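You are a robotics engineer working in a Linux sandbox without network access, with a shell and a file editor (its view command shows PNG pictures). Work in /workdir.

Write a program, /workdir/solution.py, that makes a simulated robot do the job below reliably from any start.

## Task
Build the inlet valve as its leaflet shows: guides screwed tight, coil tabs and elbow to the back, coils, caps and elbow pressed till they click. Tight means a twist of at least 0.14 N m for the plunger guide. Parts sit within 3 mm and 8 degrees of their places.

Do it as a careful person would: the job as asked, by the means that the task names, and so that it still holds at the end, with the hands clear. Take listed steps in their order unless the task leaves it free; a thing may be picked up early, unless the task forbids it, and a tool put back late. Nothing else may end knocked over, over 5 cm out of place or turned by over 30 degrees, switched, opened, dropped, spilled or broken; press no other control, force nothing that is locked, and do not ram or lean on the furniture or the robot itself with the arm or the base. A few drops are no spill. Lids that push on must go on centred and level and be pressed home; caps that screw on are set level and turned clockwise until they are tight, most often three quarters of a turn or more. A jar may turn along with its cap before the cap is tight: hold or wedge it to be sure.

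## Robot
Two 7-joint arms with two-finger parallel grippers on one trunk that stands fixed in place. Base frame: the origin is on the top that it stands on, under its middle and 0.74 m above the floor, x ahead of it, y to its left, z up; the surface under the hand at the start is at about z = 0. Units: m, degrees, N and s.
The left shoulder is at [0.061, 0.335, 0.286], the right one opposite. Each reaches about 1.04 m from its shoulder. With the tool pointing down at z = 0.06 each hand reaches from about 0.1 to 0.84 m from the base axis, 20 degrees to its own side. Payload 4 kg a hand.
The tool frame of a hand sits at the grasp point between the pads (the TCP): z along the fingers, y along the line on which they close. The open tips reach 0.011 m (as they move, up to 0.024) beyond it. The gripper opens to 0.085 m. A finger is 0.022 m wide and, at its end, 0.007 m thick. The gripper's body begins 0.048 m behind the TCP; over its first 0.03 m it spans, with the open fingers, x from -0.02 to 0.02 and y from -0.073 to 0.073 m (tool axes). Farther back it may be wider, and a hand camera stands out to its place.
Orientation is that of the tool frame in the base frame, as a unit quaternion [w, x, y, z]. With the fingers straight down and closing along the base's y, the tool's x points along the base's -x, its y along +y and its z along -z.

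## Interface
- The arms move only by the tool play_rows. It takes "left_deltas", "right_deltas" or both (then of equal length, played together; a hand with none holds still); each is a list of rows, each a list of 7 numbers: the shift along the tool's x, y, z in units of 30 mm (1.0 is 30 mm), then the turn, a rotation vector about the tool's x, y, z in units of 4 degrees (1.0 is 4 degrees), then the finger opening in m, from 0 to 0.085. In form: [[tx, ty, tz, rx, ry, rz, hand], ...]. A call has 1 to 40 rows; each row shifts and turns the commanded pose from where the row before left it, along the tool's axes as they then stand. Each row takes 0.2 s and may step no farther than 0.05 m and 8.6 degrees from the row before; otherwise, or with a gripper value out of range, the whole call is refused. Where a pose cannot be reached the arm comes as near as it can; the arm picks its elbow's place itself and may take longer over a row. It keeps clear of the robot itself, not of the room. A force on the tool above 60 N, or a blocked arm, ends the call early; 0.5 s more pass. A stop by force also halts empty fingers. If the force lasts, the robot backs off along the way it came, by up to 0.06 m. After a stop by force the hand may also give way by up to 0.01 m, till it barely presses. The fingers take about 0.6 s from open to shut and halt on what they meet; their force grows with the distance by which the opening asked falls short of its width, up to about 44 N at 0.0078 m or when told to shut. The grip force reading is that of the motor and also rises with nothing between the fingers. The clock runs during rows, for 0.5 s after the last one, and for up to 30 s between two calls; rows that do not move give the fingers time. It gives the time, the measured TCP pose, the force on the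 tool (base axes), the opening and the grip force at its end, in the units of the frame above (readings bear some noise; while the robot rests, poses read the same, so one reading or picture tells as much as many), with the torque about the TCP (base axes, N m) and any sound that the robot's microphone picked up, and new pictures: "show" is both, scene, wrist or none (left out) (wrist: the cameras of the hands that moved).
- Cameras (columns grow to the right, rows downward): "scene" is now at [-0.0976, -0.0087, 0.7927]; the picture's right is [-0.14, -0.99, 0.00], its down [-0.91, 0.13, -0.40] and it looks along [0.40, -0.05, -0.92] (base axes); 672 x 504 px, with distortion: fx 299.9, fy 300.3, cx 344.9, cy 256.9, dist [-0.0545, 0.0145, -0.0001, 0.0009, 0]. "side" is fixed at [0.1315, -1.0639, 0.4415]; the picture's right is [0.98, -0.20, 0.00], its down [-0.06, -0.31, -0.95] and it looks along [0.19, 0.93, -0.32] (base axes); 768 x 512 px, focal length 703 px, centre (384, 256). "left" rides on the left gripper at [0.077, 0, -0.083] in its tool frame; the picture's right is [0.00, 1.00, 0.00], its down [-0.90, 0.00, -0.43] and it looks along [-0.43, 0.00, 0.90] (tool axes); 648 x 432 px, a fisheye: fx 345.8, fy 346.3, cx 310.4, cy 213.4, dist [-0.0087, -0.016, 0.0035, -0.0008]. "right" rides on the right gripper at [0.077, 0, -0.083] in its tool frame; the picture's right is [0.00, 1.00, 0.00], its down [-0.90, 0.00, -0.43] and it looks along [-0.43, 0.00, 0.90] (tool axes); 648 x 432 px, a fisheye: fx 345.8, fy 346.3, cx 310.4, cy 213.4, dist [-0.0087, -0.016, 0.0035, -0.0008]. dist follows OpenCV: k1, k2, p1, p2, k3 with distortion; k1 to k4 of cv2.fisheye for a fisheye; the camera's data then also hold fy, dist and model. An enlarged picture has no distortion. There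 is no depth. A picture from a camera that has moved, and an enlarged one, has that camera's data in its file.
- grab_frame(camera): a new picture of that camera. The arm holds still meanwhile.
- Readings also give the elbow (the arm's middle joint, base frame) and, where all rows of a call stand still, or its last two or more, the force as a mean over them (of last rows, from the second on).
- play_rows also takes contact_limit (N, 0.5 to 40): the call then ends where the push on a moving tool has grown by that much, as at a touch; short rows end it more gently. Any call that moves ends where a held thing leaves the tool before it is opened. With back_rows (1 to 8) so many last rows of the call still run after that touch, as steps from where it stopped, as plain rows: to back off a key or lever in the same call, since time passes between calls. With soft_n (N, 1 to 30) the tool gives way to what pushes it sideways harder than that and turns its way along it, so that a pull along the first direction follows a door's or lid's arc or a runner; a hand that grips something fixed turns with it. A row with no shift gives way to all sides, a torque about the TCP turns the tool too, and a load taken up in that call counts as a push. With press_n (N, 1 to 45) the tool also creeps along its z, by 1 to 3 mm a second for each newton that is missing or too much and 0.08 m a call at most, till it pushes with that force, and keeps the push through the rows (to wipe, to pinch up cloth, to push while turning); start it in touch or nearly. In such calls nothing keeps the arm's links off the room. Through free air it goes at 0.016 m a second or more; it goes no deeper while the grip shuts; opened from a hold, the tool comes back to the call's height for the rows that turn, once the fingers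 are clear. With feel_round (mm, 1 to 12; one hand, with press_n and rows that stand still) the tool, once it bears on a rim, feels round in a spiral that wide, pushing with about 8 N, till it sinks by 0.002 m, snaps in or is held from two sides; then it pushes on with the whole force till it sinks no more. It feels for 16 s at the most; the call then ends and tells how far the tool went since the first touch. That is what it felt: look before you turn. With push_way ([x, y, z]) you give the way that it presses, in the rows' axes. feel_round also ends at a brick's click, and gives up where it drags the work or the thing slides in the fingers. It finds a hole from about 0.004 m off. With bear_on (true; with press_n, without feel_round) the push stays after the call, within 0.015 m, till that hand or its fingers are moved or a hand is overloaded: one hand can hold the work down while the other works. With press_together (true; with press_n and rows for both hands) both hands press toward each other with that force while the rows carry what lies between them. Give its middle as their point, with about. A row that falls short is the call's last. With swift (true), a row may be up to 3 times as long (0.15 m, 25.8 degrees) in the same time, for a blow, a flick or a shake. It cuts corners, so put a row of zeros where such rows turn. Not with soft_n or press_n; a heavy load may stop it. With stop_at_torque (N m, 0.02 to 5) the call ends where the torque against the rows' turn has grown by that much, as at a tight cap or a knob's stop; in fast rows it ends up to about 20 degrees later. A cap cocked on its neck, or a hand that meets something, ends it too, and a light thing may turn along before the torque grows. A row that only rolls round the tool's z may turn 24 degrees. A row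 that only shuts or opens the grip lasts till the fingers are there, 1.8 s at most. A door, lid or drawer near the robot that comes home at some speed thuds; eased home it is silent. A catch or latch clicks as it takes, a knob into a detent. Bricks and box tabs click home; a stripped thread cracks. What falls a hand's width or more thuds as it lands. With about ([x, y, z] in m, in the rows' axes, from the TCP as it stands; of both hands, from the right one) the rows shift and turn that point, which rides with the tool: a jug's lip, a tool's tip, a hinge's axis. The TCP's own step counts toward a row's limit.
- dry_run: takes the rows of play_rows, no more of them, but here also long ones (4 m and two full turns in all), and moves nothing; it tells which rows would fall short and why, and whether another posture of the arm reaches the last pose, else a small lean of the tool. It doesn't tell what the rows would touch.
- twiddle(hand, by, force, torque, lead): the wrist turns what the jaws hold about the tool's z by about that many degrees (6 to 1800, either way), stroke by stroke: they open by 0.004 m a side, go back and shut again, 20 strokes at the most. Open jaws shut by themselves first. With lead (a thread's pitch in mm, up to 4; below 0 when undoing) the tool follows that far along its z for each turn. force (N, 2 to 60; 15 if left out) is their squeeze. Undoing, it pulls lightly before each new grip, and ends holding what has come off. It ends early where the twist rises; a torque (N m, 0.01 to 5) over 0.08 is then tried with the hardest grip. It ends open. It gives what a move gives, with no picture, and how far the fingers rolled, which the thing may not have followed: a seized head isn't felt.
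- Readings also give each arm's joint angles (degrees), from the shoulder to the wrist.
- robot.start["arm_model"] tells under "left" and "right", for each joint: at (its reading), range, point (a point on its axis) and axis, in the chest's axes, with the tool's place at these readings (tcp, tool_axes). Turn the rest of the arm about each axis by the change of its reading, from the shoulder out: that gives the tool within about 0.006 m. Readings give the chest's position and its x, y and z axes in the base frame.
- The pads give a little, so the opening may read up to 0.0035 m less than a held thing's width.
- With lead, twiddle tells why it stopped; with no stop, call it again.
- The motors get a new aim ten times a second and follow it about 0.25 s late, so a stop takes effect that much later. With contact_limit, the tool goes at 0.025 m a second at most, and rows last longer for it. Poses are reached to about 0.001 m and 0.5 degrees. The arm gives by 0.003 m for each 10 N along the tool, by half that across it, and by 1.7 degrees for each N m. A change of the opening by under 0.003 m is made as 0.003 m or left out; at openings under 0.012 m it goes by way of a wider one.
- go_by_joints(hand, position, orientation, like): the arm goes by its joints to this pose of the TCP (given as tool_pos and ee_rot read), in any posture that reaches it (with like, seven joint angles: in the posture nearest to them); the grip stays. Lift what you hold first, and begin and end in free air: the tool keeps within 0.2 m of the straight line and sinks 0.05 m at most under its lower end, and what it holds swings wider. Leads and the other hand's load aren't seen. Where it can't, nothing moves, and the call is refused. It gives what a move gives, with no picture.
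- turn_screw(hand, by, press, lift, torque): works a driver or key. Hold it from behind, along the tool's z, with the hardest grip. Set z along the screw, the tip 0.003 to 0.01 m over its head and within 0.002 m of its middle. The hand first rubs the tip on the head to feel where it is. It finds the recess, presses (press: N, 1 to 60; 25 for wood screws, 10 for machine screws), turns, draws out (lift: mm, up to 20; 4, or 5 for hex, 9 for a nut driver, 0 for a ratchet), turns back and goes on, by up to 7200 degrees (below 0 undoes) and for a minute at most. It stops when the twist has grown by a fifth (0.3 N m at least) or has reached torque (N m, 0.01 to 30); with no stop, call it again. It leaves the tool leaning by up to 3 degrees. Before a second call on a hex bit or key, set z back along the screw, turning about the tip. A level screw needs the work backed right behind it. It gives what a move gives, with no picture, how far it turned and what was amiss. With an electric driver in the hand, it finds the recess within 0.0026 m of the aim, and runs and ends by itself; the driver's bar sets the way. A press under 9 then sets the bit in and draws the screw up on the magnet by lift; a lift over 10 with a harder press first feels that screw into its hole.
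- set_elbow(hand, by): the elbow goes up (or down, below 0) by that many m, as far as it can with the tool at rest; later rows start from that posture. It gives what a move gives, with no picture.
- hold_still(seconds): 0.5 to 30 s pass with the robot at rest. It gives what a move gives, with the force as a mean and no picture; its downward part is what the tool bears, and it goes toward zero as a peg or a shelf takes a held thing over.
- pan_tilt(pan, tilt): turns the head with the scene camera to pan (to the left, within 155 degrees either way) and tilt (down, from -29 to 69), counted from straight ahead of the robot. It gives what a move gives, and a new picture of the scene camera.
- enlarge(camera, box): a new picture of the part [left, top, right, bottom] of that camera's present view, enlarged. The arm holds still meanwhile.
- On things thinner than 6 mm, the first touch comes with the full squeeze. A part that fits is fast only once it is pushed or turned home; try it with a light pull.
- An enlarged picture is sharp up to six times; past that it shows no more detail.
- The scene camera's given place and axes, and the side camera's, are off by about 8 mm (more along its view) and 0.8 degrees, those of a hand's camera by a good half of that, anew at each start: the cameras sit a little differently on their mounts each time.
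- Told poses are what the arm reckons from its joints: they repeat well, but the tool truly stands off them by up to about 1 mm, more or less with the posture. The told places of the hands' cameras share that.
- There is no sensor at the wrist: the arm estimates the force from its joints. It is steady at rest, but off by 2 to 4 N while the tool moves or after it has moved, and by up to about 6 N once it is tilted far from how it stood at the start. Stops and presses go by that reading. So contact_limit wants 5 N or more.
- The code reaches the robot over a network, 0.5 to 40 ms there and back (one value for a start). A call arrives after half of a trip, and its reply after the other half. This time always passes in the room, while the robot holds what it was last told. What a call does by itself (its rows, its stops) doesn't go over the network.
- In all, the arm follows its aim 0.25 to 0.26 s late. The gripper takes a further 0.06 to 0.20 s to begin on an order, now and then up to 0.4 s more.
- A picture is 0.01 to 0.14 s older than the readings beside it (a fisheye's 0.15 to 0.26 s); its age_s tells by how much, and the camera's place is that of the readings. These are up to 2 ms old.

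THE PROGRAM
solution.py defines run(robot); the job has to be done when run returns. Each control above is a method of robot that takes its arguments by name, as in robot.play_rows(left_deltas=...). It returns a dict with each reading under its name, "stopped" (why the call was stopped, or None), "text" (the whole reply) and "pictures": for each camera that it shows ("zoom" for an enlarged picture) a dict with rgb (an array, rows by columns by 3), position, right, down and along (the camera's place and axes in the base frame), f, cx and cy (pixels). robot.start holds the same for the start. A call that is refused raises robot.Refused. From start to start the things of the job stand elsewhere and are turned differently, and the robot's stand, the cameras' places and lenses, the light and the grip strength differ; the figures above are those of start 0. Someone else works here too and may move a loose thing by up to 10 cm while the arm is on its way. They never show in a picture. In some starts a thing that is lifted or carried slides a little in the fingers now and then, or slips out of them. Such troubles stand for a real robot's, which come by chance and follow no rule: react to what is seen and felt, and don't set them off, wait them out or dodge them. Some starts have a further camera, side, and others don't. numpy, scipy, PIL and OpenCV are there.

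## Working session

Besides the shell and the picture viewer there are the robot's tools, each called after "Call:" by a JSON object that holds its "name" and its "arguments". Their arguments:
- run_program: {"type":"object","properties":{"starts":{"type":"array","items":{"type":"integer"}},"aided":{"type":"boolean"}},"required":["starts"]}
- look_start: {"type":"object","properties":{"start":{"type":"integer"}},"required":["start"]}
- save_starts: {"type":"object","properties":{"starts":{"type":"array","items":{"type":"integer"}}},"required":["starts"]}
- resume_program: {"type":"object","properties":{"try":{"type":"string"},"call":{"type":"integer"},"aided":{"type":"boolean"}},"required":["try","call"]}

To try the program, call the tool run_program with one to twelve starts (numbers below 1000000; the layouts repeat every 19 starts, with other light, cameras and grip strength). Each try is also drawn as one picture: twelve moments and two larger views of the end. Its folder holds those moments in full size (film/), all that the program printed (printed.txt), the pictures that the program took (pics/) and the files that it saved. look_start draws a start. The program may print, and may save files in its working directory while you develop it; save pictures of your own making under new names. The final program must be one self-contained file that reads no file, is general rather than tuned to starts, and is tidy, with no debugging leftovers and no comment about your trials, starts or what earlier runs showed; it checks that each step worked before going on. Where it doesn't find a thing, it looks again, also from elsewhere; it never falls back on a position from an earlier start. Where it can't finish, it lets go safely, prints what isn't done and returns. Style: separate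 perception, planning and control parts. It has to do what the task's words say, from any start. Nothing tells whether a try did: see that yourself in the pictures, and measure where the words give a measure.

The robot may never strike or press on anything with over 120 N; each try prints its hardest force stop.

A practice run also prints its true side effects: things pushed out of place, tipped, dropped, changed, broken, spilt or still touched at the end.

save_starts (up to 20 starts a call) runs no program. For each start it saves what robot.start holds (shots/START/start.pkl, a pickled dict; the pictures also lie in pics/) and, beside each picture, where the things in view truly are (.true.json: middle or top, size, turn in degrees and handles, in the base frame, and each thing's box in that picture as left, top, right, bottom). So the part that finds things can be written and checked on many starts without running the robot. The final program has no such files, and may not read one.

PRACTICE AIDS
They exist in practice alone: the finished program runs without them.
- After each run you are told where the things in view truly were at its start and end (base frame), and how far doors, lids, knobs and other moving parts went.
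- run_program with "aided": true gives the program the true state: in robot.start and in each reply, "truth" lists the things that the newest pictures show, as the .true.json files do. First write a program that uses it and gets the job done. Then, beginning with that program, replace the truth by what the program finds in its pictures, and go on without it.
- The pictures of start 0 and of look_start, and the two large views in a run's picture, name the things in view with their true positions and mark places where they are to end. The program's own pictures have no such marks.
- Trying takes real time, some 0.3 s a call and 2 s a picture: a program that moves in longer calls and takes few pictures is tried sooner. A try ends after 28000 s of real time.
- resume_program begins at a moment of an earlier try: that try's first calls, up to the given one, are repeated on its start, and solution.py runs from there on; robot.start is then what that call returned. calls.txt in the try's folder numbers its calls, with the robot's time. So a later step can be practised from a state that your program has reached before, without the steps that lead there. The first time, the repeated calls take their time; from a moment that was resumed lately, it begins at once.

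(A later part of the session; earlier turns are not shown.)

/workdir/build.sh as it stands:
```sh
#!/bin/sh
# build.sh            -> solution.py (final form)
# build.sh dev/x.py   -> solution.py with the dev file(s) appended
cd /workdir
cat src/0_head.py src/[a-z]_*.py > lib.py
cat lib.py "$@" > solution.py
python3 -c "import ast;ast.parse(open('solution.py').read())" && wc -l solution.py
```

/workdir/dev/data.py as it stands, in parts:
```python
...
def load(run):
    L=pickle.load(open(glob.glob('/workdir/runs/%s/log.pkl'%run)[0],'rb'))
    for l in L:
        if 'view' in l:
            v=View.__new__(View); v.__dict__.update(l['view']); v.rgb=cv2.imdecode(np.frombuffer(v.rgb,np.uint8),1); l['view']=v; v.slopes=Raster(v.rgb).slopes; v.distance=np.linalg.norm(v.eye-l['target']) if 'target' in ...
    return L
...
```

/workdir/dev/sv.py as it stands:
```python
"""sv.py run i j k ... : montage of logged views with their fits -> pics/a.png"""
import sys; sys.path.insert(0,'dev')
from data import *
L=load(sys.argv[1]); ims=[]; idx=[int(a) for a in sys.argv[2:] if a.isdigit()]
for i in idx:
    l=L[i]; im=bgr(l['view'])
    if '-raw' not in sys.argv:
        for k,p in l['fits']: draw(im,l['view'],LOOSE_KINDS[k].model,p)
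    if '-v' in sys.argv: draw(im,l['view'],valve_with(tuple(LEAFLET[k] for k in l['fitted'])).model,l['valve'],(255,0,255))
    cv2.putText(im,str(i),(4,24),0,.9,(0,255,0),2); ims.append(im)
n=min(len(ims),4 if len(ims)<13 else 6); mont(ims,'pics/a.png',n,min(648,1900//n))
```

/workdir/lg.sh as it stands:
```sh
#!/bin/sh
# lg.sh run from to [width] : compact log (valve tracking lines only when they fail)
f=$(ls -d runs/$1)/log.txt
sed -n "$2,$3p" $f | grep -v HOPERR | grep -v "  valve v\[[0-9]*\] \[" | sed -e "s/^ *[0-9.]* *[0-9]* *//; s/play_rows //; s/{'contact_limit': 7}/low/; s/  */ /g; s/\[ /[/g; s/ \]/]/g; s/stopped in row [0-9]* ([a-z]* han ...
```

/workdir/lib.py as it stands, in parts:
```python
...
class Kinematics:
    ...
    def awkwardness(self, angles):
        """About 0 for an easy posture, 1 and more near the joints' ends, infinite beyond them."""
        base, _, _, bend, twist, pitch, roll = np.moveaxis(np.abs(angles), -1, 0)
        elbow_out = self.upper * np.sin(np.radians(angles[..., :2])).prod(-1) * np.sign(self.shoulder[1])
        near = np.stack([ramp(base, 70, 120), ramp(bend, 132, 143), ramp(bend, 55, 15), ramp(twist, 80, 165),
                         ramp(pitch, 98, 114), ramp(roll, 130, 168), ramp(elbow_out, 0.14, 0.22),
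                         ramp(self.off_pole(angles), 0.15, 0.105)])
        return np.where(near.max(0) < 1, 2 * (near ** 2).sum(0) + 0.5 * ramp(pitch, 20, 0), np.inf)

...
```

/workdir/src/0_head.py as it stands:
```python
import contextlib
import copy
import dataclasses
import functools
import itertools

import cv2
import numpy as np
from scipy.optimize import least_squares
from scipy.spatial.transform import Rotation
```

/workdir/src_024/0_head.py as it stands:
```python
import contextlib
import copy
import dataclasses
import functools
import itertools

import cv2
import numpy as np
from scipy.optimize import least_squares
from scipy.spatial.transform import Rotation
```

```bash
cd /workdir; sed -i 's/ramp(self.off_pole(angles), 0.15, 0.105)/ramp(self.off_pole(angles), 0.132, 0.1)/' src/e_kin*; sh build.sh dev/rec.py; python3 dev/t_plan.py 017_start1 018_start9 019_start19 | cut -c1-260; cp -r src src_028
```

```text
2583 solution.py
017_start1 17.2 elbow(90) r61/30 c3.8 | plunge(87) stage l3/0 c9.4 -> l40/50 c7.5 | red co(0) stage l20/20 c2.7 -> l0/0 c0.5 | blue c(0) stage l30/30 c2.8 -> l0/0 c0.0
018_start9 16.4 elbow(89) r49/40 c4.3 | diaphr(109) stage r6/7 c12.5 -> stage l13/60 c8.2 -> l0/0 c2.5 | plunge(88) stage l23/65 c13.0 -> l0/0 c0.3 | guide(102) stage r63/40 c7.2 -> r0/0 c0.1 | guide(124) stage l1/19 o10 c8.5 -> stage l31/75 c5.6 -> l0/0 c0.1 
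019_start19 13.2 elbow(89) stage l1/0 c5.6 -> l60/30 c3.2 | plunge(0) l10/10 c1.0 | plunge(0) l30/30 c2.6 | guide(106) stage r14/14 c7.6 -> stage r31/75 c5.5 -> l0/0 c0.1 | red co(0) stage r30/30 c2.8 -> l0/0 c0.4
```

Call:
{"name": "run_program", "arguments": {"starts": [109,110,111,112,113,114,117,119], "aided": true}}

```text
start 109: the program ran to its end; ended at 1535 s after 832 calls; force stops 0; side effects: none; picture: runs/028_start109/film.png
truly, at the start (base frame, m): valve diaphragm middle [0.205, 0.102, 0.019], turned -77.0 degrees; steel plunger middle [0.154, 0.092, 0.015], turned -60.0 degrees; filter screen middle [0.4, 0.16, 0.021], turned -17.0 degrees; valve diaphragm middle [0.332, -0.359, 0.019], turned 77.0 degrees; steel plunger middle [0.319, 0.055, 0.026], turned 93.0 degrees; filter screen middle [0.31, -0.279, 0.021], turned -166.0 degrees; plunger guide middle [0.15, 0.172, 0.014], turned -16.0 degrees; red coil middle [0.152, -0.17, 0.016], turned -66.0 degrees; red dust cap middle [0.263, 0.257, 0.028], turned 152.0 degrees; plunger guide middle [0.161, -0.037, 0.014], turned 106.0 degrees; blue coil middle [0.427, -0.079, 0.027], turned 168.0 degrees; blue dust cap middle [0.413, -0.17, 0.028], turned 107.0 degrees; outlet elbow middle [0.424, 0.011, 0.02], turned -37.0 degrees; valve leaflet middle [0.611, -0.35, 0.133], turned -90.0 degrees; valve body middle [0.271, -0.08, 0.034], turned -90.0 degrees; valve job board middle [0.341, -0.08, 0.017], turned -90.0 degrees
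truly, at the end (base frame, m): valve diaphragm middle [0.288, -0.046, 0.059], turned -77.0 degrees; steel plunger middle [0.288, -0.046, 0.073], turned -60.0 degrees; filter screen middle [0.239, -0.046, 0.055], turned -16.0 degrees; valve diaphragm middle [0.288, -0.114, 0.059], turned 76.0 degrees; steel plunger middle [0.288, -0.114, 0.073], turned 93.0 degrees; filter screen middle [0.239, -0.114, 0.055], turned -165.0 degrees; plunger guide middle [0.287, -0.046, 0.078], turned -56.0 degrees; red coil middle [0.296, -0.046, 0.086], turned -90.0 degrees; red dust cap middle [0.239, -0.046, 0.052], turned 92.0 degrees; plunger guide middle [0.287, -0.114, 0.078], turned -56.0 degrees; blue coil middle [0.296, -0.114, 0.086], turned -88.0 degrees; blue dust cap middle [0.239, -0.114, 0.052], turned 107.0 degrees; outlet elbow middle [0.331, -0.08, 0.052], turned -89.0 degrees
The valve is built.

start 110: the program ran to its end; ended at 1821 s after 1036 calls; force stops 0; side effects: none; picture: runs/028_start110/film.png
truly, at the start (base frame, m): valve diaphragm middle [0.202, 0.117, 0.019], turned 168.0 degrees; steel plunger middle [0.261, -0.342, 0.026], turned -158.0 degrees; filter screen middle [0.465, 0.048, 0.021], turned 48.0 degrees; valve diaphragm middle [0.287, -0.384, 0.019], turned -44.0 degrees; steel plunger middle [0.416, -0.119, 0.026], turned 121.0 degrees; filter screen middle [0.331, -0.198, 0.021], turned 2.0 degrees; plunger guide middle [0.128, 0.153, 0.014], turned 159.0 degrees; red coil middle [0.142, -0.309, 0.013], turned 107.0 degrees; red dust cap middle [0.212, 0.24, 0.028], turned -92.0 degrees; plunger guide middle [0.175, -0.417, 0.018], turned -20.0 degrees; blue coil middle [0.408, -0.05, 0.027], turned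 -59.0 degrees; blue dust cap middle [0.424, -0.158, 0.028], turned 176.0 degrees; outlet elbow middle [0.386, 0.135, 0.02], turned -38.0 degrees; valve leaflet middle [0.611, -0.35, 0.133], turned -90.0 degrees; valve job board middle [0.341, -0.08, 0.017], turned -90.0 degrees; valve body middle [0.271, -0.08, 0.034], turned -90.0 degrees
truly, at the end (base frame, m): valve diaphragm middle [0.287, -0.113, 0.059], turned 168.0 degrees; steel plunger middle [0.287, -0.046, 0.073], turned -157.0 degrees; filter screen middle [0.239, -0.046, 0.055], turned 47.0 degrees; valve diaphragm middle [0.288, -0.046, 0.059], turned -44.0 degrees; steel plunger middle [0.287, -0.113, 0.073], turned 121.0 degrees; filter screen middle [0.24, -0.114, 0.055], turned 4.0 degrees; plunger guide middle [0.287, -0.046, 0.078], turned -94.0 degrees; red coil middle [0.295, -0.046, 0.086], turned -89.0 degrees; red dust cap middle [0.239, -0.046, 0.052], turned -107.0 degrees; plunger guide middle [0.287, -0.114, 0.078], turned 117.0 degrees; blue coil middle [0.295, -0.114, 0.086], turned -89.0 degrees; blue dust cap middle [0.239, -0.114, 0.052], turned 177.0 degrees; outlet elbow middle [0.331, -0.08, 0.052], turned -89.0 degrees
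The valve is built.

start 111: the program ran to its end; ended at 1719 s after 926 calls; force stops 0; side effects: none; picture: runs/028_start111/film.png
truly, at the start (base frame, m): valve diaphragm middle [0.203, -0.113, 0.019], turned 93.0 degrees; steel plunger middle [0.131, 0.099, 0.015], turned 21.0 degrees; filter screen middle [0.383, 0.039, 0.021], turned 162.0 degrees; valve diaphragm middle [0.339, -0.304, 0.019], turned 0.0 degrees; steel plunger middle [0.334, 0.232, 0.026], turned -70.0 degrees; filter screen middle [0.31, -0.168, 0.021], turned -73.0 degrees; plunger guide middle [0.116, 0.188, 0.014], turned 63.0 degrees; red coil middle [0.237, -0.303, 0.027], turned -61.0 degrees; red dust cap middle [0.279, 0.145, 0.028], turned -21.0 degrees; plunger guide middle [0.142, -0.112, 0.014], turned -138.0 degrees; blue coil middle [0.314, 0.319, 0.027], turned 166.0 degrees; blue dust cap middle [0.433, -0.05, 0.028], turned -42.0 degrees; outlet elbow middle [0.376, 0.293, 0.02], turned -47.0 degrees; valve leaflet middle [0.616, -0.226, 0.133], turned -89.0 degrees; valve job board middle [0.341, 0.02, 0.017], turned -90.0 degrees; valve body middle [0.271, 0.02, 0.034], turned -90.0 degrees
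truly, at the end (base frame, m): valve diaphragm middle [0.288, 0.054, 0.059], turned 102.0 degrees; steel plunger middle [0.287, -0.014, 0.073], turned 20.0 degrees; filter screen middle [0.24, 0.054, 0.055], turned 161.0 degrees; valve diaphragm middle [0.287, -0.014, 0.059], turned 0.0 degrees; steel plunger middle [0.288, 0.054, 0.073], turned -70.0 degrees; filter screen middle [0.239, -0.014, 0.056], turned -75.0 degrees; plunger guide middle [0.287, -0.014, 0.078], turned -23.0 degrees; red coil middle [0.296, 0.055, 0.086], turned -87.0 degrees; red dust cap middle [0.239, 0.054, 0.052], turned -21.0 degrees; plunger guide middle [0.287, 0.054, 0.078], turned 111.0 degrees; blue coil middle [0.296, -0.014, 0.086], turned -90.0 degrees; blue dust cap middle [0.239, -0.014, 0.052], turned -43.0 degrees; outlet elbow middle [0.331, 0.02, 0.052], turned -90.0 degrees
The valve is built.

start 112: the program ran to its end; ended at 1342 s after 714 calls; force stops 0; side effects: none; picture: runs/028_start112/film.png
truly, at the start (base frame, m): valve diaphragm middle [0.136, 0.191, 0.008], turned -83.0 degrees; steel plunger middle [0.128, -0.096, 0.015], turned 137.0 degrees; filter screen middle [0.455, 0.04, 0.021], turned -62.0 degrees; valve diaphragm middle [0.296, -0.416, 0.019], turned -91.0 degrees; steel plunger middle [0.318, 0.132, 0.026], turned 73.0 degrees; filter screen middle [0.339, -0.409, 0.021], turned -147.0 degrees; plunger guide middle [0.243, 0.248, 0.027], turned 82.0 degrees; red coil middle [0.148, -0.213, 0.016], turned 101.0 degrees; red dust cap middle [0.237, 0.059, 0.028], turned 171.0 degrees; plunger guide middle [0.285, -0.262, 0.025], turned -38.0 degrees; blue coil middle [0.415, -0.069, 0.027], turned 124.0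 degrees; blue dust cap middle [0.394, -0.276, 0.028], turned 60.0 degrees; outlet elbow middle [0.323, 0.24, 0.02], turned -176.0 degrees; valve leaflet middle [0.611, -0.35, 0.133], turned -90.0 degrees; valve job board middle [0.341, -0.08, 0.017], turned -90.0 degrees; valve body middle [0.271, -0.08, 0.034], turned -90.0 degrees
truly, at the end (base frame, m): valve diaphragm middle [0.287, -0.046, 0.059], turned -85.0 degrees; steel plunger middle [0.287, -0.046, 0.073], turned 137.0 degrees; filter screen middle [0.455, 0.04, 0.021], turned -62.0 degrees; valve diaphragm middle [0.287, -0.115, 0.059], turned -89.0 degrees; steel plunger middle [0.287, -0.115, 0.073], turned 74.0 degrees; filter screen middle [0.339, -0.409, 0.021], turned -147.0 degrees; plunger guide middle [0.368, 0.049, 0.031], turned 14.0 degrees; red coil middle [0.148, -0.213, 0.016], turned 101.0 degrees; red dust cap middle [0.237, 0.059, 0.028], turned 171.0 degrees; plunger guide middle [0.287, -0.046, 0.078], turned -55.0 degrees; blue coil middle [0.415, -0.069, 0.027], turned 124.0 degrees; blue dust cap middle [0.394, -0.276, 0.028], turned 60.0 degrees; outlet elbow middle [0.33, -0.08, 0.052], turned -91.0 degrees
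Setback: the guide met something on its way down.
Setback: the fingers did not shut well on the guide.
Setback: the fingers did not shut well on the guide.
Setback: the fingers did not shut well on the guide.
Setback: the fingers did not shut well on the guide.
Setback: the fingers did not shut well on the guide.
Setback: the fingers did not shut well on the guide.
Setback: the fingers did not shut well on the guide.
Setback: the fingers did not shut well on the guide.
Giving up: too many setbacks.
Not done: guide (blue seat), red coil (red seat), blue coil (blue seat), screen (red inlet), screen (blue inlet), red cap (red inlet), blue cap (blue inlet)

start 113: the program ran to its end; ended at 75 s after 43 calls; force stops 6, the hardest at 90 N; side effects: none; picture: runs/028_start113/film.png
truly, at the start (base frame, m): valve diaphragm middle [0.141, -0.034, 0.008], turned -2.0 degrees; steel plunger middle [0.153, -0.198, 0.015], turned -105.0 degrees; filter screen middle [0.408, 0.345, 0.021], turned 34.0 degrees; valve diaphragm middle [0.401, 0.018, 0.019], turned 130.0 degrees; steel plunger middle [0.314, 0.452, 0.026], turned -56.0 degrees; filter screen middle [0.346, -0.019, 0.021], turned 172.0 degrees; plunger guide middle [0.171, 0.156, 0.018], turned 48.0 degrees; red coil middle [0.266, -0.152, 0.027], turned -78.0 degrees; red dust cap middle [0.135, 0.257, 0.017], turned 165.0 degrees; plunger guide middle [0.258, -0.213, 0.025], turned 7.0 degrees; blue coil middle [0.441, 0.208, 0.027], turned -157.0 degrees; blue dust cap middle [0.361, -0.164, 0.028], turned 3.0 degrees; outlet elbow middle [0.439, 0.128, 0.02], turned -40.0 degrees; valve leaflet middle [0.615, -0.15, 0.133], turned -89.0 degrees; valve job board middle [0.341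, 0.12, 0.017], turned -90.0 degrees; valve body middle [0.271, 0.12, 0.034], turned -90.0 degrees
truly, at the end (base frame, m): valve diaphragm middle [0.141, -0.034, 0.008], turned -2.0 degrees; steel plunger middle [0.153, -0.198, 0.015], turned -105.0 degrees; filter screen middle [0.408, 0.345, 0.021], turned 34.0 degrees; valve diaphragm middle [0.401, 0.018, 0.019], turned 130.0 degrees; steel plunger middle [0.314, 0.452, 0.026], turned -56.0 degrees; filter screen middle [0.346, -0.019, 0.021], turned 172.0 degrees; plunger guide middle [0.171, 0.156, 0.018], turned 48.0 degrees; red coil middle [0.266, -0.152, 0.027], turned -78.0 degrees; red dust cap middle [0.135, 0.257, 0.017], turned 165.0 degrees; plunger guide middle [0.258, -0.213, 0.025], turned 7.0 degrees; blue coil middle [0.441, 0.208, 0.027], turned -157.0 degrees; blue dust cap middle [0.361, -0.164, 0.028], turned 3.0 degrees; outlet elbow middle [0.439, 0.128, 0.02], turned -40.0 degrees
Setback: the left arm was stopped on its way: stopped (left hand): the arm was blocked (hand on something outside); the commanded pose is now the measured one.
Setback: the left arm was stopped on its way: stopped (left hand): the force on the tool passed its limit at 89 N (the readings are from after the stop); the commanded pose is now the measured one.
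Setback: the left arm was stopped on its way: stopped (left hand): the force on the tool passed its limit at 90 N (the readings are from after the stop); the commanded pose is now the measured one.
Setback: the left arm was stopped on its way: stopped (left hand): the force on the tool passed its limit at 79 N (the readings are from after the stop); the commanded pose is now the measured one.
Setback: the left arm was stopped on its way: stopped (left hand): the arm was blocked (hand on something outside); the commanded pose is now the measured one.
Setback: the left arm was stopped on its way: stopped (left hand): the force on the tool passed its limit at 80 N (the readings are from after the stop); the commanded pose is now the measured one.
Setback: the left arm was stopped on its way: stopped (left hand): the force on the tool passed its limit at 85 N (the readings are from after the stop); the commanded pose is now the measured one.
Setback: the left arm was stopped on its way: stopped (left hand): the force on the tool passed its limit at 83 N (the readings are from after the stop); the commanded pose is now the measured one.
Giving up: too many setbacks.
Not done: elbow (outlet), diaphragm (red seat), diaphragm (blue seat), plunger (red seat), plunger (blue seat), guide (red seat), guide (blue seat), red coil (red seat), blue coil (blue seat), screen (red inlet), screen (blue inlet), red cap (red inlet), blue cap (blue inlet)

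start 114: the program ran to its end; ended at 2104 s after 1163 calls; force stops 0; side effects: none; picture: runs/028_start114/film.png
truly, at the start (base frame, m): valve diaphragm middle [0.273, 0.237, 0.019], turned -95.0 degrees; steel plunger middle [0.16, -0.281, 0.015], turned 48.0 degrees; filter screen middle [0.308, 0.066, 0.021], turned -56.0 degrees; valve diaphragm middle [0.362, -0.375, 0.019], turned 84.0 degrees; steel plunger middle [0.329, 0.266, 0.026], turned -127.0 degrees; filter screen middle [0.308, -0.409, 0.021], turned -177.0 degrees; plunger guide middle [0.119, 0.158, 0.014], turned 165.0 degrees; red coil middle [0.22, -0.393, 0.027], turned 109.0 degrees; red dust cap middle [0.254, 0.081, 0.028], turned 127.0 degrees; plunger guide middle [0.261, -0.227, 0.025], turned -69.0 degrees; blue coil middle [0.328, 0.209, 0.027], turned 95.0 degrees; blue dust cap middle [0.374, -0.148, 0.028], turned -80.0 degrees; outlet elbow middle [0.404, -0.092, 0.02], turned 104.0 degrees; valve leaflet middle [0.62, -0.374, 0.133], turned -89.0 degrees; valve body middle [0.271, -0.08, 0.034], turned -90.0 degrees; valve job board middle [0.341, -0.08, 0.017], turned -90.0 degrees
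truly, at the end (base frame, m): valve diaphragm middle [0.287, -0.05, 0.059], turned -92.0 degrees; steel plunger middle [0.286, -0.117, 0.073], turned 46.0 degrees; filter screen middle [0.238, -0.116, 0.056], turned -57.0 degrees; valve diaphragm middle [0.286, -0.117, 0.059], turned 88.0 degrees; steel plunger middle [0.288, -0.05, 0.073], turned -129.0 degrees; filter screen middle [0.239, -0.048, 0.055], turned 152.0 degrees; plunger guide middle [0.286, -0.117, 0.078], turned -124.0 degrees; red coil middle [0.296, -0.049, 0.086], turned -91.0 degrees; red dust cap middle [0.239, -0.048, 0.052], turned 127.0 degrees; plunger guide middle [0.287, -0.049, 0.078], turned 167.0 degrees; blue coil middle [0.294, -0.117, 0.086], turned -91.0 degrees; blue dust cap middle [0.238, -0.116, 0.052], turned -78.0 degrees; outlet elbow middle [0.33, -0.084, 0.052], turned -90.0 degrees
Setback: the guide has slid too far in the fingers.
Setback: the screen (red inlet) is not at home.
The valve is built.

start 117: the program ran to its end; ended at 938 s after 550 calls; force stops 0; side effects: none; picture: runs/028_start117/film.png
truly, at the start (base frame, m): valve diaphragm middle [0.165, -0.065, 0.008], turned -124.0 degrees; steel plunger middle [0.264, -0.269, 0.026], turned -109.0 degrees; filter screen middle [0.387, 0.05, 0.021], turned -52.0 degrees; valve diaphragm middle [0.346, -0.249, 0.019], turned 145.0 degrees; steel plunger middle [0.394, 0.108, 0.026], turned 83.0 degrees; filter screen middle [0.403, -0.058, 0.021], turned -140.0 degrees; plunger guide middle [0.154, 0.23, 0.014], turned 50.0 degrees; red coil middle [0.282, -0.116, 0.027], turned 171.0 degrees; red dust cap middle [0.13, 0.117, 0.017], turned -56.0 degrees; plunger guide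 middle [0.114, -0.16, 0.014], turned -139.0 degrees; blue coil middle [0.293, 0.33, 0.027], turned -164.0 degrees; blue dust cap middle [0.352, -0.115, 0.028], turned -96.0 degrees; outlet elbow middle [0.367, 0.279, 0.02], turned -60.0 degrees; valve leaflet middle [0.611, -0.25, 0.133], turned -90.0 degrees; valve job board middle [0.341, 0.02, 0.017], turned -90.0 degrees; valve body middle [0.271, 0.02, 0.034], turned -90.0 degrees
truly, at the end (base frame, m): valve diaphragm middle [0.287, -0.013, 0.059], turned -123.0 degrees; steel plunger middle [0.287, 0.054, 0.073], turned -108.0 degrees; filter screen middle [0.387, 0.05, 0.021], turned -52.0 degrees; valve diaphragm middle [0.288, 0.054, 0.059], turned 150.0 degrees; steel plunger middle [0.287, -0.013, 0.073], turned 83.0 degrees; filter screen middle [0.403, -0.058, 0.021], turned -140.0 degrees; plunger guide middle [0.499, 0.147, 0.02], turned -29.0 degrees; red coil middle [0.282, -0.116, 0.027], turned 171.0 degrees; red dust cap middle [0.13, 0.117, 0.017], turned -56.0 degrees; plunger guide middle [0.288, 0.054, 0.078], turned -48.0 degrees; blue coil middle [0.293, 0.33, 0.027], turned -164.0 degrees; blue dust cap middle [0.352, -0.115, 0.028], turned -97.0 degrees; outlet elbow middle [0.331, 0.02, 0.052], turned -90.0 degrees
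Setback: the left arm finds no way to its goal.
Setback: the left arm finds no way to its goal.
Setback: the left arm finds no way to its goal.
Setback: the left arm finds no way to its goal.
Setback: the left arm finds no way to its goal.
Setback: the left arm finds no way to its goal.
Setback: the left arm finds no way to its goal.
Setback: the left arm finds no way to its goal.
Giving up: too many setbacks.
Not done: guide (blue seat), red coil (red seat), blue coil (blue seat), screen (red inlet), screen (blue inlet), red cap (red inlet), blue cap (blue inlet)

start 119: the program ran to its end; ended at 2430 s after 1373 calls; force stops 0; side effects: none; picture: runs/028_start119/film.png
truly, at the start (base frame, m): valve diaphragm middle [0.192, -0.206, 0.019], turned 35.0 degrees; steel plunger middle [0.155, -0.209, 0.015], turned 81.0 degrees; filter screen middle [0.399, 0.028, 0.021], turned -121.0 degrees; valve diaphragm middle [0.375, -0.212, 0.019], turned 109.0 degrees; steel plunger middle [0.311, 0.27, 0.026], turned 65.0 degrees; filter screen middle [0.376, -0.31, 0.021], turned -121.0 degrees; plunger guide middle [0.165, 0.014, 0.018], turned -115.0 degrees; red coil middle [0.147, -0.396, 0.016], turned 150.0 degrees; red dust cap middle [0.152, -0.014, 0.017], turned -90.0 degrees; plunger guide middle [0.137, -0.134, 0.014], turned -160.0 degrees; blue coil middle [0.365, 0.203, 0.027], turned 127.0 degrees; blue dust cap middle [0.346, -0.395, 0.028], turned 136.0 degrees; outlet elbow middle [0.374, 0.138, 0.02], turned -44.0 degrees; valve leaflet middle [0.617, -0.347, 0.133], turned -92.0 degrees; valve body middle [0.271, -0.08, 0.034], turned -90.0 degrees; valve job board middle [0.341, -0.08, 0.017], turned -90.0 degrees
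truly, at the end (base frame, m): valve diaphragm middle [0.287, -0.114, 0.059], turned 35.0 degrees; steel plunger middle [0.286, -0.045, 0.073], turned 82.0 degrees; filter screen middle [0.239, -0.113, 0.056], turned -120.0 degrees; valve diaphragm middle [0.286, -0.045, 0.059], turned 106.0 degrees; steel plunger middle [0.287, -0.114, 0.073], turned -159.0 degrees; filter screen middle [0.238, -0.045, 0.055], turned -119.0 degrees; plunger guide middle [0.287, -0.113, 0.078], turned -97.0 degrees; red coil middle [0.295, -0.045, 0.086], turned -89.0 degrees; red dust cap middle [0.238, -0.046, 0.052], turned -89.0 degrees; plunger guide middle [0.286, -0.045, 0.078], turned 64.0 degrees; blue coil middle [0.295, -0.113, 0.086], turned -91.0 degrees; blue dust cap middle [0.239, -0.114, 0.052], turned 136.0 degrees; outlet elbow middle [0.33, -0.079, 0.052], turned -89.0 degrees
The valve is built.
```

```bash
cd /workdir; ./lg.sh 028_start113 1 14 220; head -20 runs/028_start113/calls.txt; cat dev/rec.py | grep -c . ; python3 - <<'E'
import pickle,numpy as np
for st in pickle.load(open('runs/028_start113/states.pkl','rb'))[:2]:
    print(st['n'],st['board'].round(3),st['valve'],st['goal'][1].round(2)); print(st['readings']['text'][:700])
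E
```

```text
#5 l go_by_joints {} [685.9 605 301.2] F [-1.1 -1 -7.6] Tz 0.07 w 85.1 g 0.1 STOP stopped (left hand): the arm was blocked (hand on something outside); 
!!! SETBACK the left arm was stopped on its way: stopped (left hand): the arm was blocked (hand on something outside); the commanded pose is now the measured one call 5
#10 l go_by_joints {} [686.8 616.1 304.] F [-5.3 0.2 0.5] Tz -0.1 w 85.1 g 0.1 STOP stopped (left hand): the force on the tool passed its limit at 89 N (t 
!!! SETBACK the left arm was stopped on its way: stopped (left hand): the force on the tool passed its limit at 89 N (the readings are from after the stop); the commanded pose is now the measured one call 10
#15 l go_by_joints {} [688.6 617.5 303.7] F [-2.8 -0.8 -0.7] Tz 0.01 w 85.1 g 0.0 STOP stopped (left hand): the force on the tool passed its limit at 90 N (t 
!!! SETBACK the left arm was stopped on its way: stopped (left hand): the force on the tool passed its limit at 90 N (the readings are from after the stop); the commanded pose is now the measured one call 15
#20 l go_by_joints {} [688.7 618.4 303.] F [-3.4 -0.8 0.8] Tz 0.14 w 85.1 g 0.1 STOP stopped (left hand): the force on the tool passed its limit at 79 N (t 
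!!! SETBACK the left arm was stopped on its way: stopped (left hand): the force on the tool passed its limit at 79 N (the readings are from after the stop); the commanded pose is now the measured one call 20
#25 l go_by_joints {} [692.5 616.3 320.8] F [-2.9 -2.4 8.2] Tz 0.14 w 85.1 g 0.2 STOP stopped (left hand): the arm was blocked (hand on something outside); 
!!! SETBACK the left arm was stopped on its way: stopped (left hand): the arm was blocked (hand on something outside); the commanded pose is now the measured one call 25
#30 l go_by_joints {} [687 634.7 300.3] F [-2.5 1 0.9] Tz 0.06 w 85.1 g 0.1 STOP stopped (left hand): the force on the tool passed its limit at 80 N (t 
!!! SETBACK the left arm was stopped on its way: stopped (left hand): the force on the tool passed its limit at 80 N (the readings are from after the stop); the commanded pose is now the measured one call 30
#35 l go_by_joints {} [685.7 633.5 302.2] F [-5.6 -1 -0.3] Tz -0.05 w 85.1 g 0.0 STOP stopped (left hand): the force on the tool passed its limit at 85 N (t 
!!! SETBACK the left arm was stopped on its way: stopped (left hand): the force on the tool passed its limit at 85 N (the readings are from after the stop); the commanded pose is now the measured one call 35
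1 3.8 s go_by_joints
2 6.6 s go_by_joints
3 9.2 s go_by_joints
4 11.7 s go_by_joints
5 13.7 s go_by_joints
6 14.6 s play_rows
7 17.2 s go_by_joints
8 18.1 s go_by_joints
9 20.1 s go_by_joints
10 21.6 s go_by_joints
11 22.5 s play_rows
12 25.2 s go_by_joints
13 26.1 s go_by_joints
14 28.1 s go_by_joints
15 29.6 s go_by_joints
16 30.5 s play_rows
17 33.1 s go_by_joints
18 34.0 s go_by_joints
19 36.0 s go_by_joints
20 37.6 s go_by_joints
77
5 [[ 0.993  0.122  0.     0.886]
 [-0.122  0.993  0.     0.692]
 [ 0.     0.     1.     0.   ]
 [ 0.     0.     0.     1.   ]] None [[ 0.8   0.5   0.33  0.77]
 [ 0.46 -0.87  0.19  0.65]
 [ 0.38  0.   -0.92  0.25]
 [ 0.    0.    0.    1.  ]]
t: 13.7
left_tool_pos: [0.6859, 0.605, 0.3012]
left_ee_rot: [-0.06, 0.975, 0.149, 0.153]
left_ft_force: [-1.1, -1.0, -7.6]
left_wrist_torque: [0.12, -0.33, 0.07]
left_width: 0.0851
left_grasp_force: 0.1
left_joint angles: [-23.4, 39.9, -1.5, 52.8, 3.7, 68.6, 4.3]
left_elbow: [0.3059, 0.442, 0.6091]
right_tool_pos: [0.3605, -0.4689, 0.4795]
right_ee_rot: [0.038, 0.793, 0.608, 0.019]
right_ft_force: [0.6, 0.5, 0.1]
right_wrist_torque: [-0.04, 0.14, 0.11]
right_width: 0.0851
right_grasp_force: 0.1
right_joint angles: [-29.5, 0.3, -4.6, 74.7, 0.2, 100.1, 99.9]
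right_elbow: [0.0592, -0.3349, 0.7068]
chest position: [0.0006, 0.0002, 0.2858]
chest axes: [[1.0, -0.0004, -0.0004], [0.0004, 1.0, -0.00
10 [[ 0.993  0.122  0.     0.886]
 [-0.122  0.993  0.     0.692]
 [ 0.     0.     1.     0.   ]
 [ 0.     0.     0.     1.   ]] None [[ 0.8   0.5   0.33  0.77]
 [ 0.46 -0.87  0.19  0.65]
 [ 0.38  0.   -0.92  0.25]
 [ 0.    0.    0.    1.  ]]
t: 21.6
left_tool_pos: [0.6868, 0.6161, 0.304]
left_ee_rot: [-0.041, 0.961, 0.24, 0.133]
left_ft_force: [-5.3, 0.2, 0.5]
left_wrist_torque: [-0.07, -0.58, -0.1]
left_width: 0.0851
left_grasp_force: 0.1
left_joint angles: [-23.0, 43.5, 2.0, 44.6, 0.5, 76.0, -3.8]
left_elbow: [0.3248, 0.4481, 0.591]
right_tool_pos: [0.3602, -0.4689, 0.4796]
right_ee_rot: [0.038, 0.793, 0.608, 0.019]
right_ft_force: [0.4, 0.8, -0.5]
right_wrist_torque: [-0.05, 0.03, 0.13]
right_width: 0.0851
right_grasp_force: 0.1
right_joint angles: [-29.5, 0.2, -4.6, 74.7, 0.2, 100.2, 99.9]
right_elbow: [0.058, -0.3351, 0.7068]
chest position: [0.0002, -0.0, 0.2858]
chest axes: [[1.0, 0.0, 0.0], [0.0, 1.0, 0.0], [0.0, 0.0, 1.
```

View /workdir/runs/028_start113/film.png

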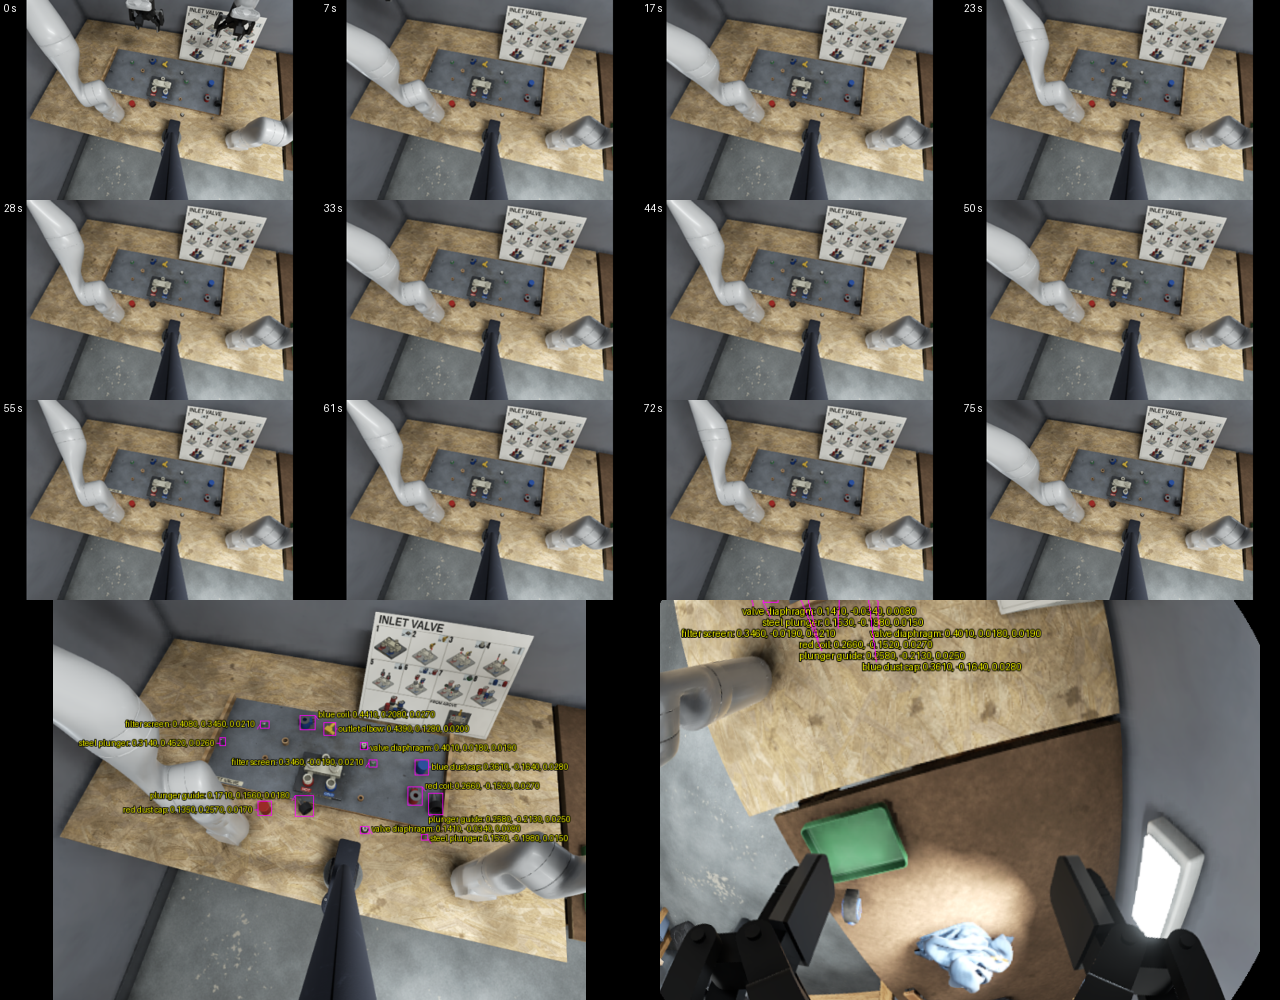

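Call:
{"name": "save_starts", "arguments": {"starts": [113,132,151,170,189,200,201,202,203,204,205,206,207,208,209,210,211,212,213,214]}}

```text
shots/113: start.pkl, pics/000_scene.true.json, pics/000_right.true.json, pics/000_left.true.json, pics/000_side.true.json
shots/132: start.pkl, pics/000_scene.true.json, pics/000_right.true.json, pics/000_left.true.json, pics/000_side.true.json
shots/151: start.pkl, pics/000_scene.true.json, pics/000_right.true.json, pics/000_left.true.json, pics/000_side.true.json
shots/170: start.pkl, pics/000_scene.true.json, pics/000_right.true.json, pics/000_left.true.json, pics/000_side.true.json
shots/189: start.pkl, pics/000_scene.true.json, pics/000_right.true.json, pics/000_left.true.json, pics/000_side.true.json
shots/200: start.pkl, pics/000_scene.true.json, pics/000_right.true.json, pics/000_left.true.json, pics/000_side.true.json
shots/201: start.pkl, pics/000_scene.true.json, pics/000_right.true.json, pics/000_left.true.json, pics/000_side.true.json
shots/202: start.pkl, pics/000_scene.true.json, pics/000_right.true.json, pics/000_left.true.json, pics/000_side.true.json
shots/203: start.pkl, pics/000_scene.true.json, pics/000_right.true.json, pics/000_left.true.json, pics/000_side.true.json
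shots/204: start.pkl, pics/000_scene.true.json, pics/000_right.true.json, pics/000_left.true.json, pics/000_side.true.json
shots/205: start.pkl, pics/000_scene.true.json, pics/000_right.true.json, pics/000_left.true.json, pics/000_side.true.json
shots/206: start.pkl, pics/000_scene.true.json, pics/000_right.true.json, pics/000_left.true.json, pics/000_side.true.json
shots/207: start.pkl, pics/000_scene.true.json, pics/000_right.true.json, pics/000_left.true.json, pics/000_side.true.json
shots/208: start.pkl, pics/000_scene.true.json, pics/000_right.true.json, pics/000_left.true.json, pics/000_side.true.json
shots/209: start.pkl, pics/000_scene.true.json, pics/000_right.true.json, pics/000_left.true.json, pics/000_side.true.json
shots/210: start.pkl, pics/000_scene.true.json, pics/000_right.true.json, pics/000_left.true.json, pics/000_side.true.json
shots/211: start.pkl, pics/000_scene.true.json, pics/000_right.true.json, pics/000_left.true.json, pics/000_side.true.json
shots/212: start.pkl, pics/000_scene.true.json, pics/000_right.true.json, pics/000_left.true.json, pics/000_side.true.json
shots/213: start.pkl, pics/000_scene.true.json, pics/000_right.true.json, pics/000_left.true.json, pics/000_side.true.json
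shots/214: start.pkl, pics/000_scene.true.json, pics/000_right.true.json, pics/000_left.true.json, pics/000_side.true.json
```

```bash
cd /workdir; cat dev/t_board.py; ls shots; ./lg.sh 028_start112 236 300 170 | grep -v '^grip 43' | grep -v '^grip 29.9'
```

```text
import sys,pickle,json; sys.path.insert(0,'.')
from lib import *
import time
for i in range(19):
    s=pickle.load(open(f'shots/{i}/start.pkl','rb')); T=json.load(open(f'shots/{i}/pics/000_scene.true.json'))['things']
    b=[t for t in T if 'board' in t['name']][0]
    t0=time.time(); p=find_board([View(s['pictures']['scene'])],5*MM)
    print(i,None if p is None else (np.round((p[:2,3]-b['centre'][:2])*1000),round(np.degrees(np.arctan2(p[1,0],p[0,0])))),b['yaw'],round(time.time()-t0,2))
0
1
10
11
113
12
13
132
14
15
151
16
17
170
18
189
2
200
201
202
203
204
205
206
207
208
209
210
211
212
213
214
3
4
5
6
7
8
9
plan right final False lean 41/45 open 29.1/29.1 cost 4.0 goal [341.4 179.5 11.] grip [-9.9 0 52.2] TRUE [368 49 31.] tilt 86 yaw 14.0
grip 29.1 -> 29.3 g 0.1 F [0.6 1.2 -0.1] Tz 0.33 dT 0.00
hoverfit v[108] [0.6 -1.2 0.] 0.55 was 0.49
#574 r low [356.4 65.6 41.7] F [-1.7 1.1 3.2] Tz 0.07 w 29.3 g 0.0 
lower [-0 0.2 -0.2 0.1 0.3 0.2]
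grip 4.1 -> 20.9 g 45.8 F [-2.4 0.9 3.3] Tz 0.18 dT -0.11
grip 29.1 -> 29.3 g 0.0 F [-1.7 0.7 2.5] Tz 0.26 dT -0.08
!!! SETBACK the fingers did not shut well on the guide call 576
=== DO guide (blue seat) attempt 5 call 577 MB 426
study v[111, 112] red cap@[235.7 57.6 27.5] sup 0.47 sh 0.69
study v[113, 114] guide@[366.9 47.8 30.4] tilt 86 hd 120 sup 0.57 sh 0.32
stock wanting {}
study v[115, 116] guide@[366.1 48.2 30.3] tilt 86 hd 120 sup 0.57 sh 0.37
plan right final False lean 41/45 open 29.1/29.1 cost 3.7 goal [361.2 59.4 11.] grip [-9.9 0 52.2] TRUE [368 49 31.] tilt 86 yaw 14.0
grip 29.1 -> 29.3 g 0.0 F [0.6 2.5 1.1] Tz 0.05 dT 0.00
hoverfit v[117] [1.3 -2.3 0.] 0.61 was 0.57
#615 r low [356.4 65.6 41.6] F [-1.4 1.4 3.2] Tz 0.26 w 29.3 g 0.0 
lower [-0.2 -0.3 0 0 -0.1 -0.]
grip 4.1 -> 20.9 g 45.7 F [0.6 3.1 2.6] Tz 0.13 dT 0.13
grip 29.1 -> 29.5 g 0.1 F [-1.3 1.5 2.2] Tz 0.2 dT -0.07
!!! SETBACK the fingers did not shut well on the guide call 617
=== DO guide (blue seat) attempt 6 call 618 MB 426
study v[120, 121] guide@[366.8 47.7 30.5] tilt 86 hd 120 sup 0.51 sh 0.35
stock wanting {}
study v[122, 123] guide@[366.8 47.8 30.5] tilt 85 hd 120 sup 0.58 sh 0.31
plan right final False lean 45/40 open 29.1/29.1 cost 4.2 goal [341.4 179.5 11.] grip [-8.7 0 53.] TRUE [368 49 31.] tilt 86 yaw 14.0
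grip 29.1 -> 29.5 g 0.0 F [-0.9 1.5 0.9] Tz 0.1 dT 0.00
hoverfit v[124] [0.9 -1.8 0.] 0.61 was 0.58
#655 r low [356.7 66.8 41.] F [-1.7 1.5 3.4] Tz 0.28 w 29.5 g 0.0 
lower [-0.3 -0.7 -0 -0.3 0.3 0.1]
grip 4.1 -> 20.9 g 46.3 F [-1.5 1.9 3.5] Tz 0.25 dT 0.03
grip 29.1 -> 29.5 g 0.0 F [-2 1.5 3.2] Tz 0.2 dT 0.05
!!! SETBACK the fingers did not shut well on the guide call 657
=== DO guide (blue seat) attempt 7 call 658 MB 426
study v[127, 128] guide@[367.4 46.9 30.5] tilt 86 hd 120 sup 0.48 sh 0.32
stock wanting {}
study v[129, 130] guide@[365.1 47.5 29.7] tilt 87 hd 120 sup 0.34 sh 0.27
study v[133, 134] red cap@[236.3 56.9 27.5] sup 0.39 sh 0.66
study v[135, 136] guide@[368.2 47.3 29.8] tilt 87 hd 120 sup 0.52 sh 0.32; screen@[455 38.8 21.] sup 0.47 sh 0.36
stock wanting {}
study v[137, 138] guide@[367 46.9 30.3] tilt 86 hd 120 sup 0.56 sh 0.33
plan right final False lean 36/50 open 29.1/29.1 cost 4.0 goal [281.4 219.6 11.] grip [-11.5 0 49.1] TRUE [368 49 31.] tilt 86 yaw 14.0
grip 29.1 -> 29.5 g 0.0 F [-1.1 -0.4 1.3] Tz 0.08 dT -0.01
hoverfit v[139] [0.7 -0.8 0.] 0.51 was 0.56
#708 r low [359.1 62.7 42.5] F [-0.8 0.2 1.9] Tz 0.23 w 29.5 g 0.0 
lower [0.1 -0.7 0.9 0.2 -0.2 0.1]
grip 4.1 -> 20.9 g 45.9 F [-1.2 -0.3 2.] Tz 0.07 dT 0.16
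grip 29.1 -> 29.3 g 0.1 F [-0.6 -0.1 1.6] Tz 0.26 dT -0.19
!!! SETBACK the fingers did not shut well on the guide call 710
!!! SETBACK too many setbacks call 710
END [(diaphragm, [0.287, -0.046, 0.059], 0, -85.0), (l plunger, [0.287, -0.046, 0.073], 0, 137.0), (er screen, [0.455, 0.04, 0.021], 0, -62.0), (diaphragm, [0.287, -0.115
```

```bash
cd /workdir; grep -n 'guide (blue seat) attempt 0' runs/028_start112/log.txt; ./lg.sh 028_start112 186 215 170; python3 dev/sv.py 028_start112 86 87 88 89 90 91 115 116 117 113 114 108
```

```text
184: 742.4   62 === DO guide (blue seat) attempt 0 call 398 MB 426
plan right final False lean 41/45 open 29.1/29.1 cost 3.4 goal [361.2 59.4 11.] grip [-9.9 0 52.2] TRUE [368 49 31.] tilt 86 yaw 14.0
grip 29.1 -> 29.3 g 0.0 F [-2 0.6 -0.1] Tz 0.17 dT 0.01
hoverfit v[76] [1.2 -1.1 0.] 0.57 was 0.47
#415 r low [356.5 66.3 42.] F [-1.5 1.3 2.8] Tz 0.13 w 29.3 g 0.0 
lower [-0.2 -0.2 -0.7 0.3 -0.3 0.]
grip 4.1 -> 20.9 g 45.5 F [-0.4 2.1 2.8] Tz 0.1 dT 0.03
grip 29.1 -> 29.5 g 0.0 F [-1.3 1.2 2.7] Tz 0.19 dT -0.09
!!! SETBACK the fingers did not shut well on the guide call 417
=== DO guide (blue seat) attempt 1 call 418 MB 426
study v[79, 80] guide@[367.8 48.6 30.3] tilt 86 hd 120 sup 0.45 sh 0.32
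stock wanting {}
study v[81, 82] guide@[366.6 47.9 30.5] tilt 86 hd 120 sup 0.60 sh 0.33
plan right final False lean 46/40 open 29.1/29.1 cost 3.7 goal [361.2 59.4 11.] grip [-8.7 0 53.] TRUE [368 49 31.] tilt 86 yaw 14.0
grip 29.1 -> 29.5 g 0.0 F [-0.3 0.9 0.6] Tz 0.04 dT -0.01
hoverfit v[83] [1 -2 0.] 0.57 was 0.6
#458 r low [357.2 66 41.3] F [-0.8 1.1 2.6] Tz 0.09 w 29.5 g 0.1 
lower [0.7 -0.8 0.3 0.3 0.2 0.4]
grip 4.1 -> 20.9 g 45.9 F [0.5 2.9 2.3] Tz 0.06 dT 0.03
grip 29.1 -> 29.5 g 0.1 F [-0.5 1.5 2.6] Tz -0.02 dT 0.08
!!! SETBACK the fingers did not shut well on the guide call 460
=== DO guide (blue seat) attempt 2 call 461 MB 426
study v[86, 87] guide@[367.6 46.7 29.8] tilt 87 hd 120 sup 0.46 sh 0.35
stock wanting {}
study v[88, 89] guide@[366.5 47.4 30.2] tilt 86 hd 120 sup 0.42 sh 0.32
plan right final False lean 56/30 open 29.1/29.1 cost 3.8 goal [361.2 59.4 11.] grip [-6.3 0 54.3] TRUE [368 49 31.] tilt 86 yaw 14.0
grip 29.1 -> 29.5 g 0.0 F [0 1.2 -0.1] Tz 0.1 dT 0.01
hoverfit v[90] [1 -1.5 0.] 0.59 was 0.42
#494 r low [355.8 67.7 39.2] F [-1.2 0.5 4.2] Tz 0.27 w 29.5 g 0.1 
lower [1 -0.2 -0.5 -0 -0 -0.]
grip 4.1 -> 20.4 g 45.9 F [-0.1 2.7 3.6] Tz 0.08 dT 0.19
```

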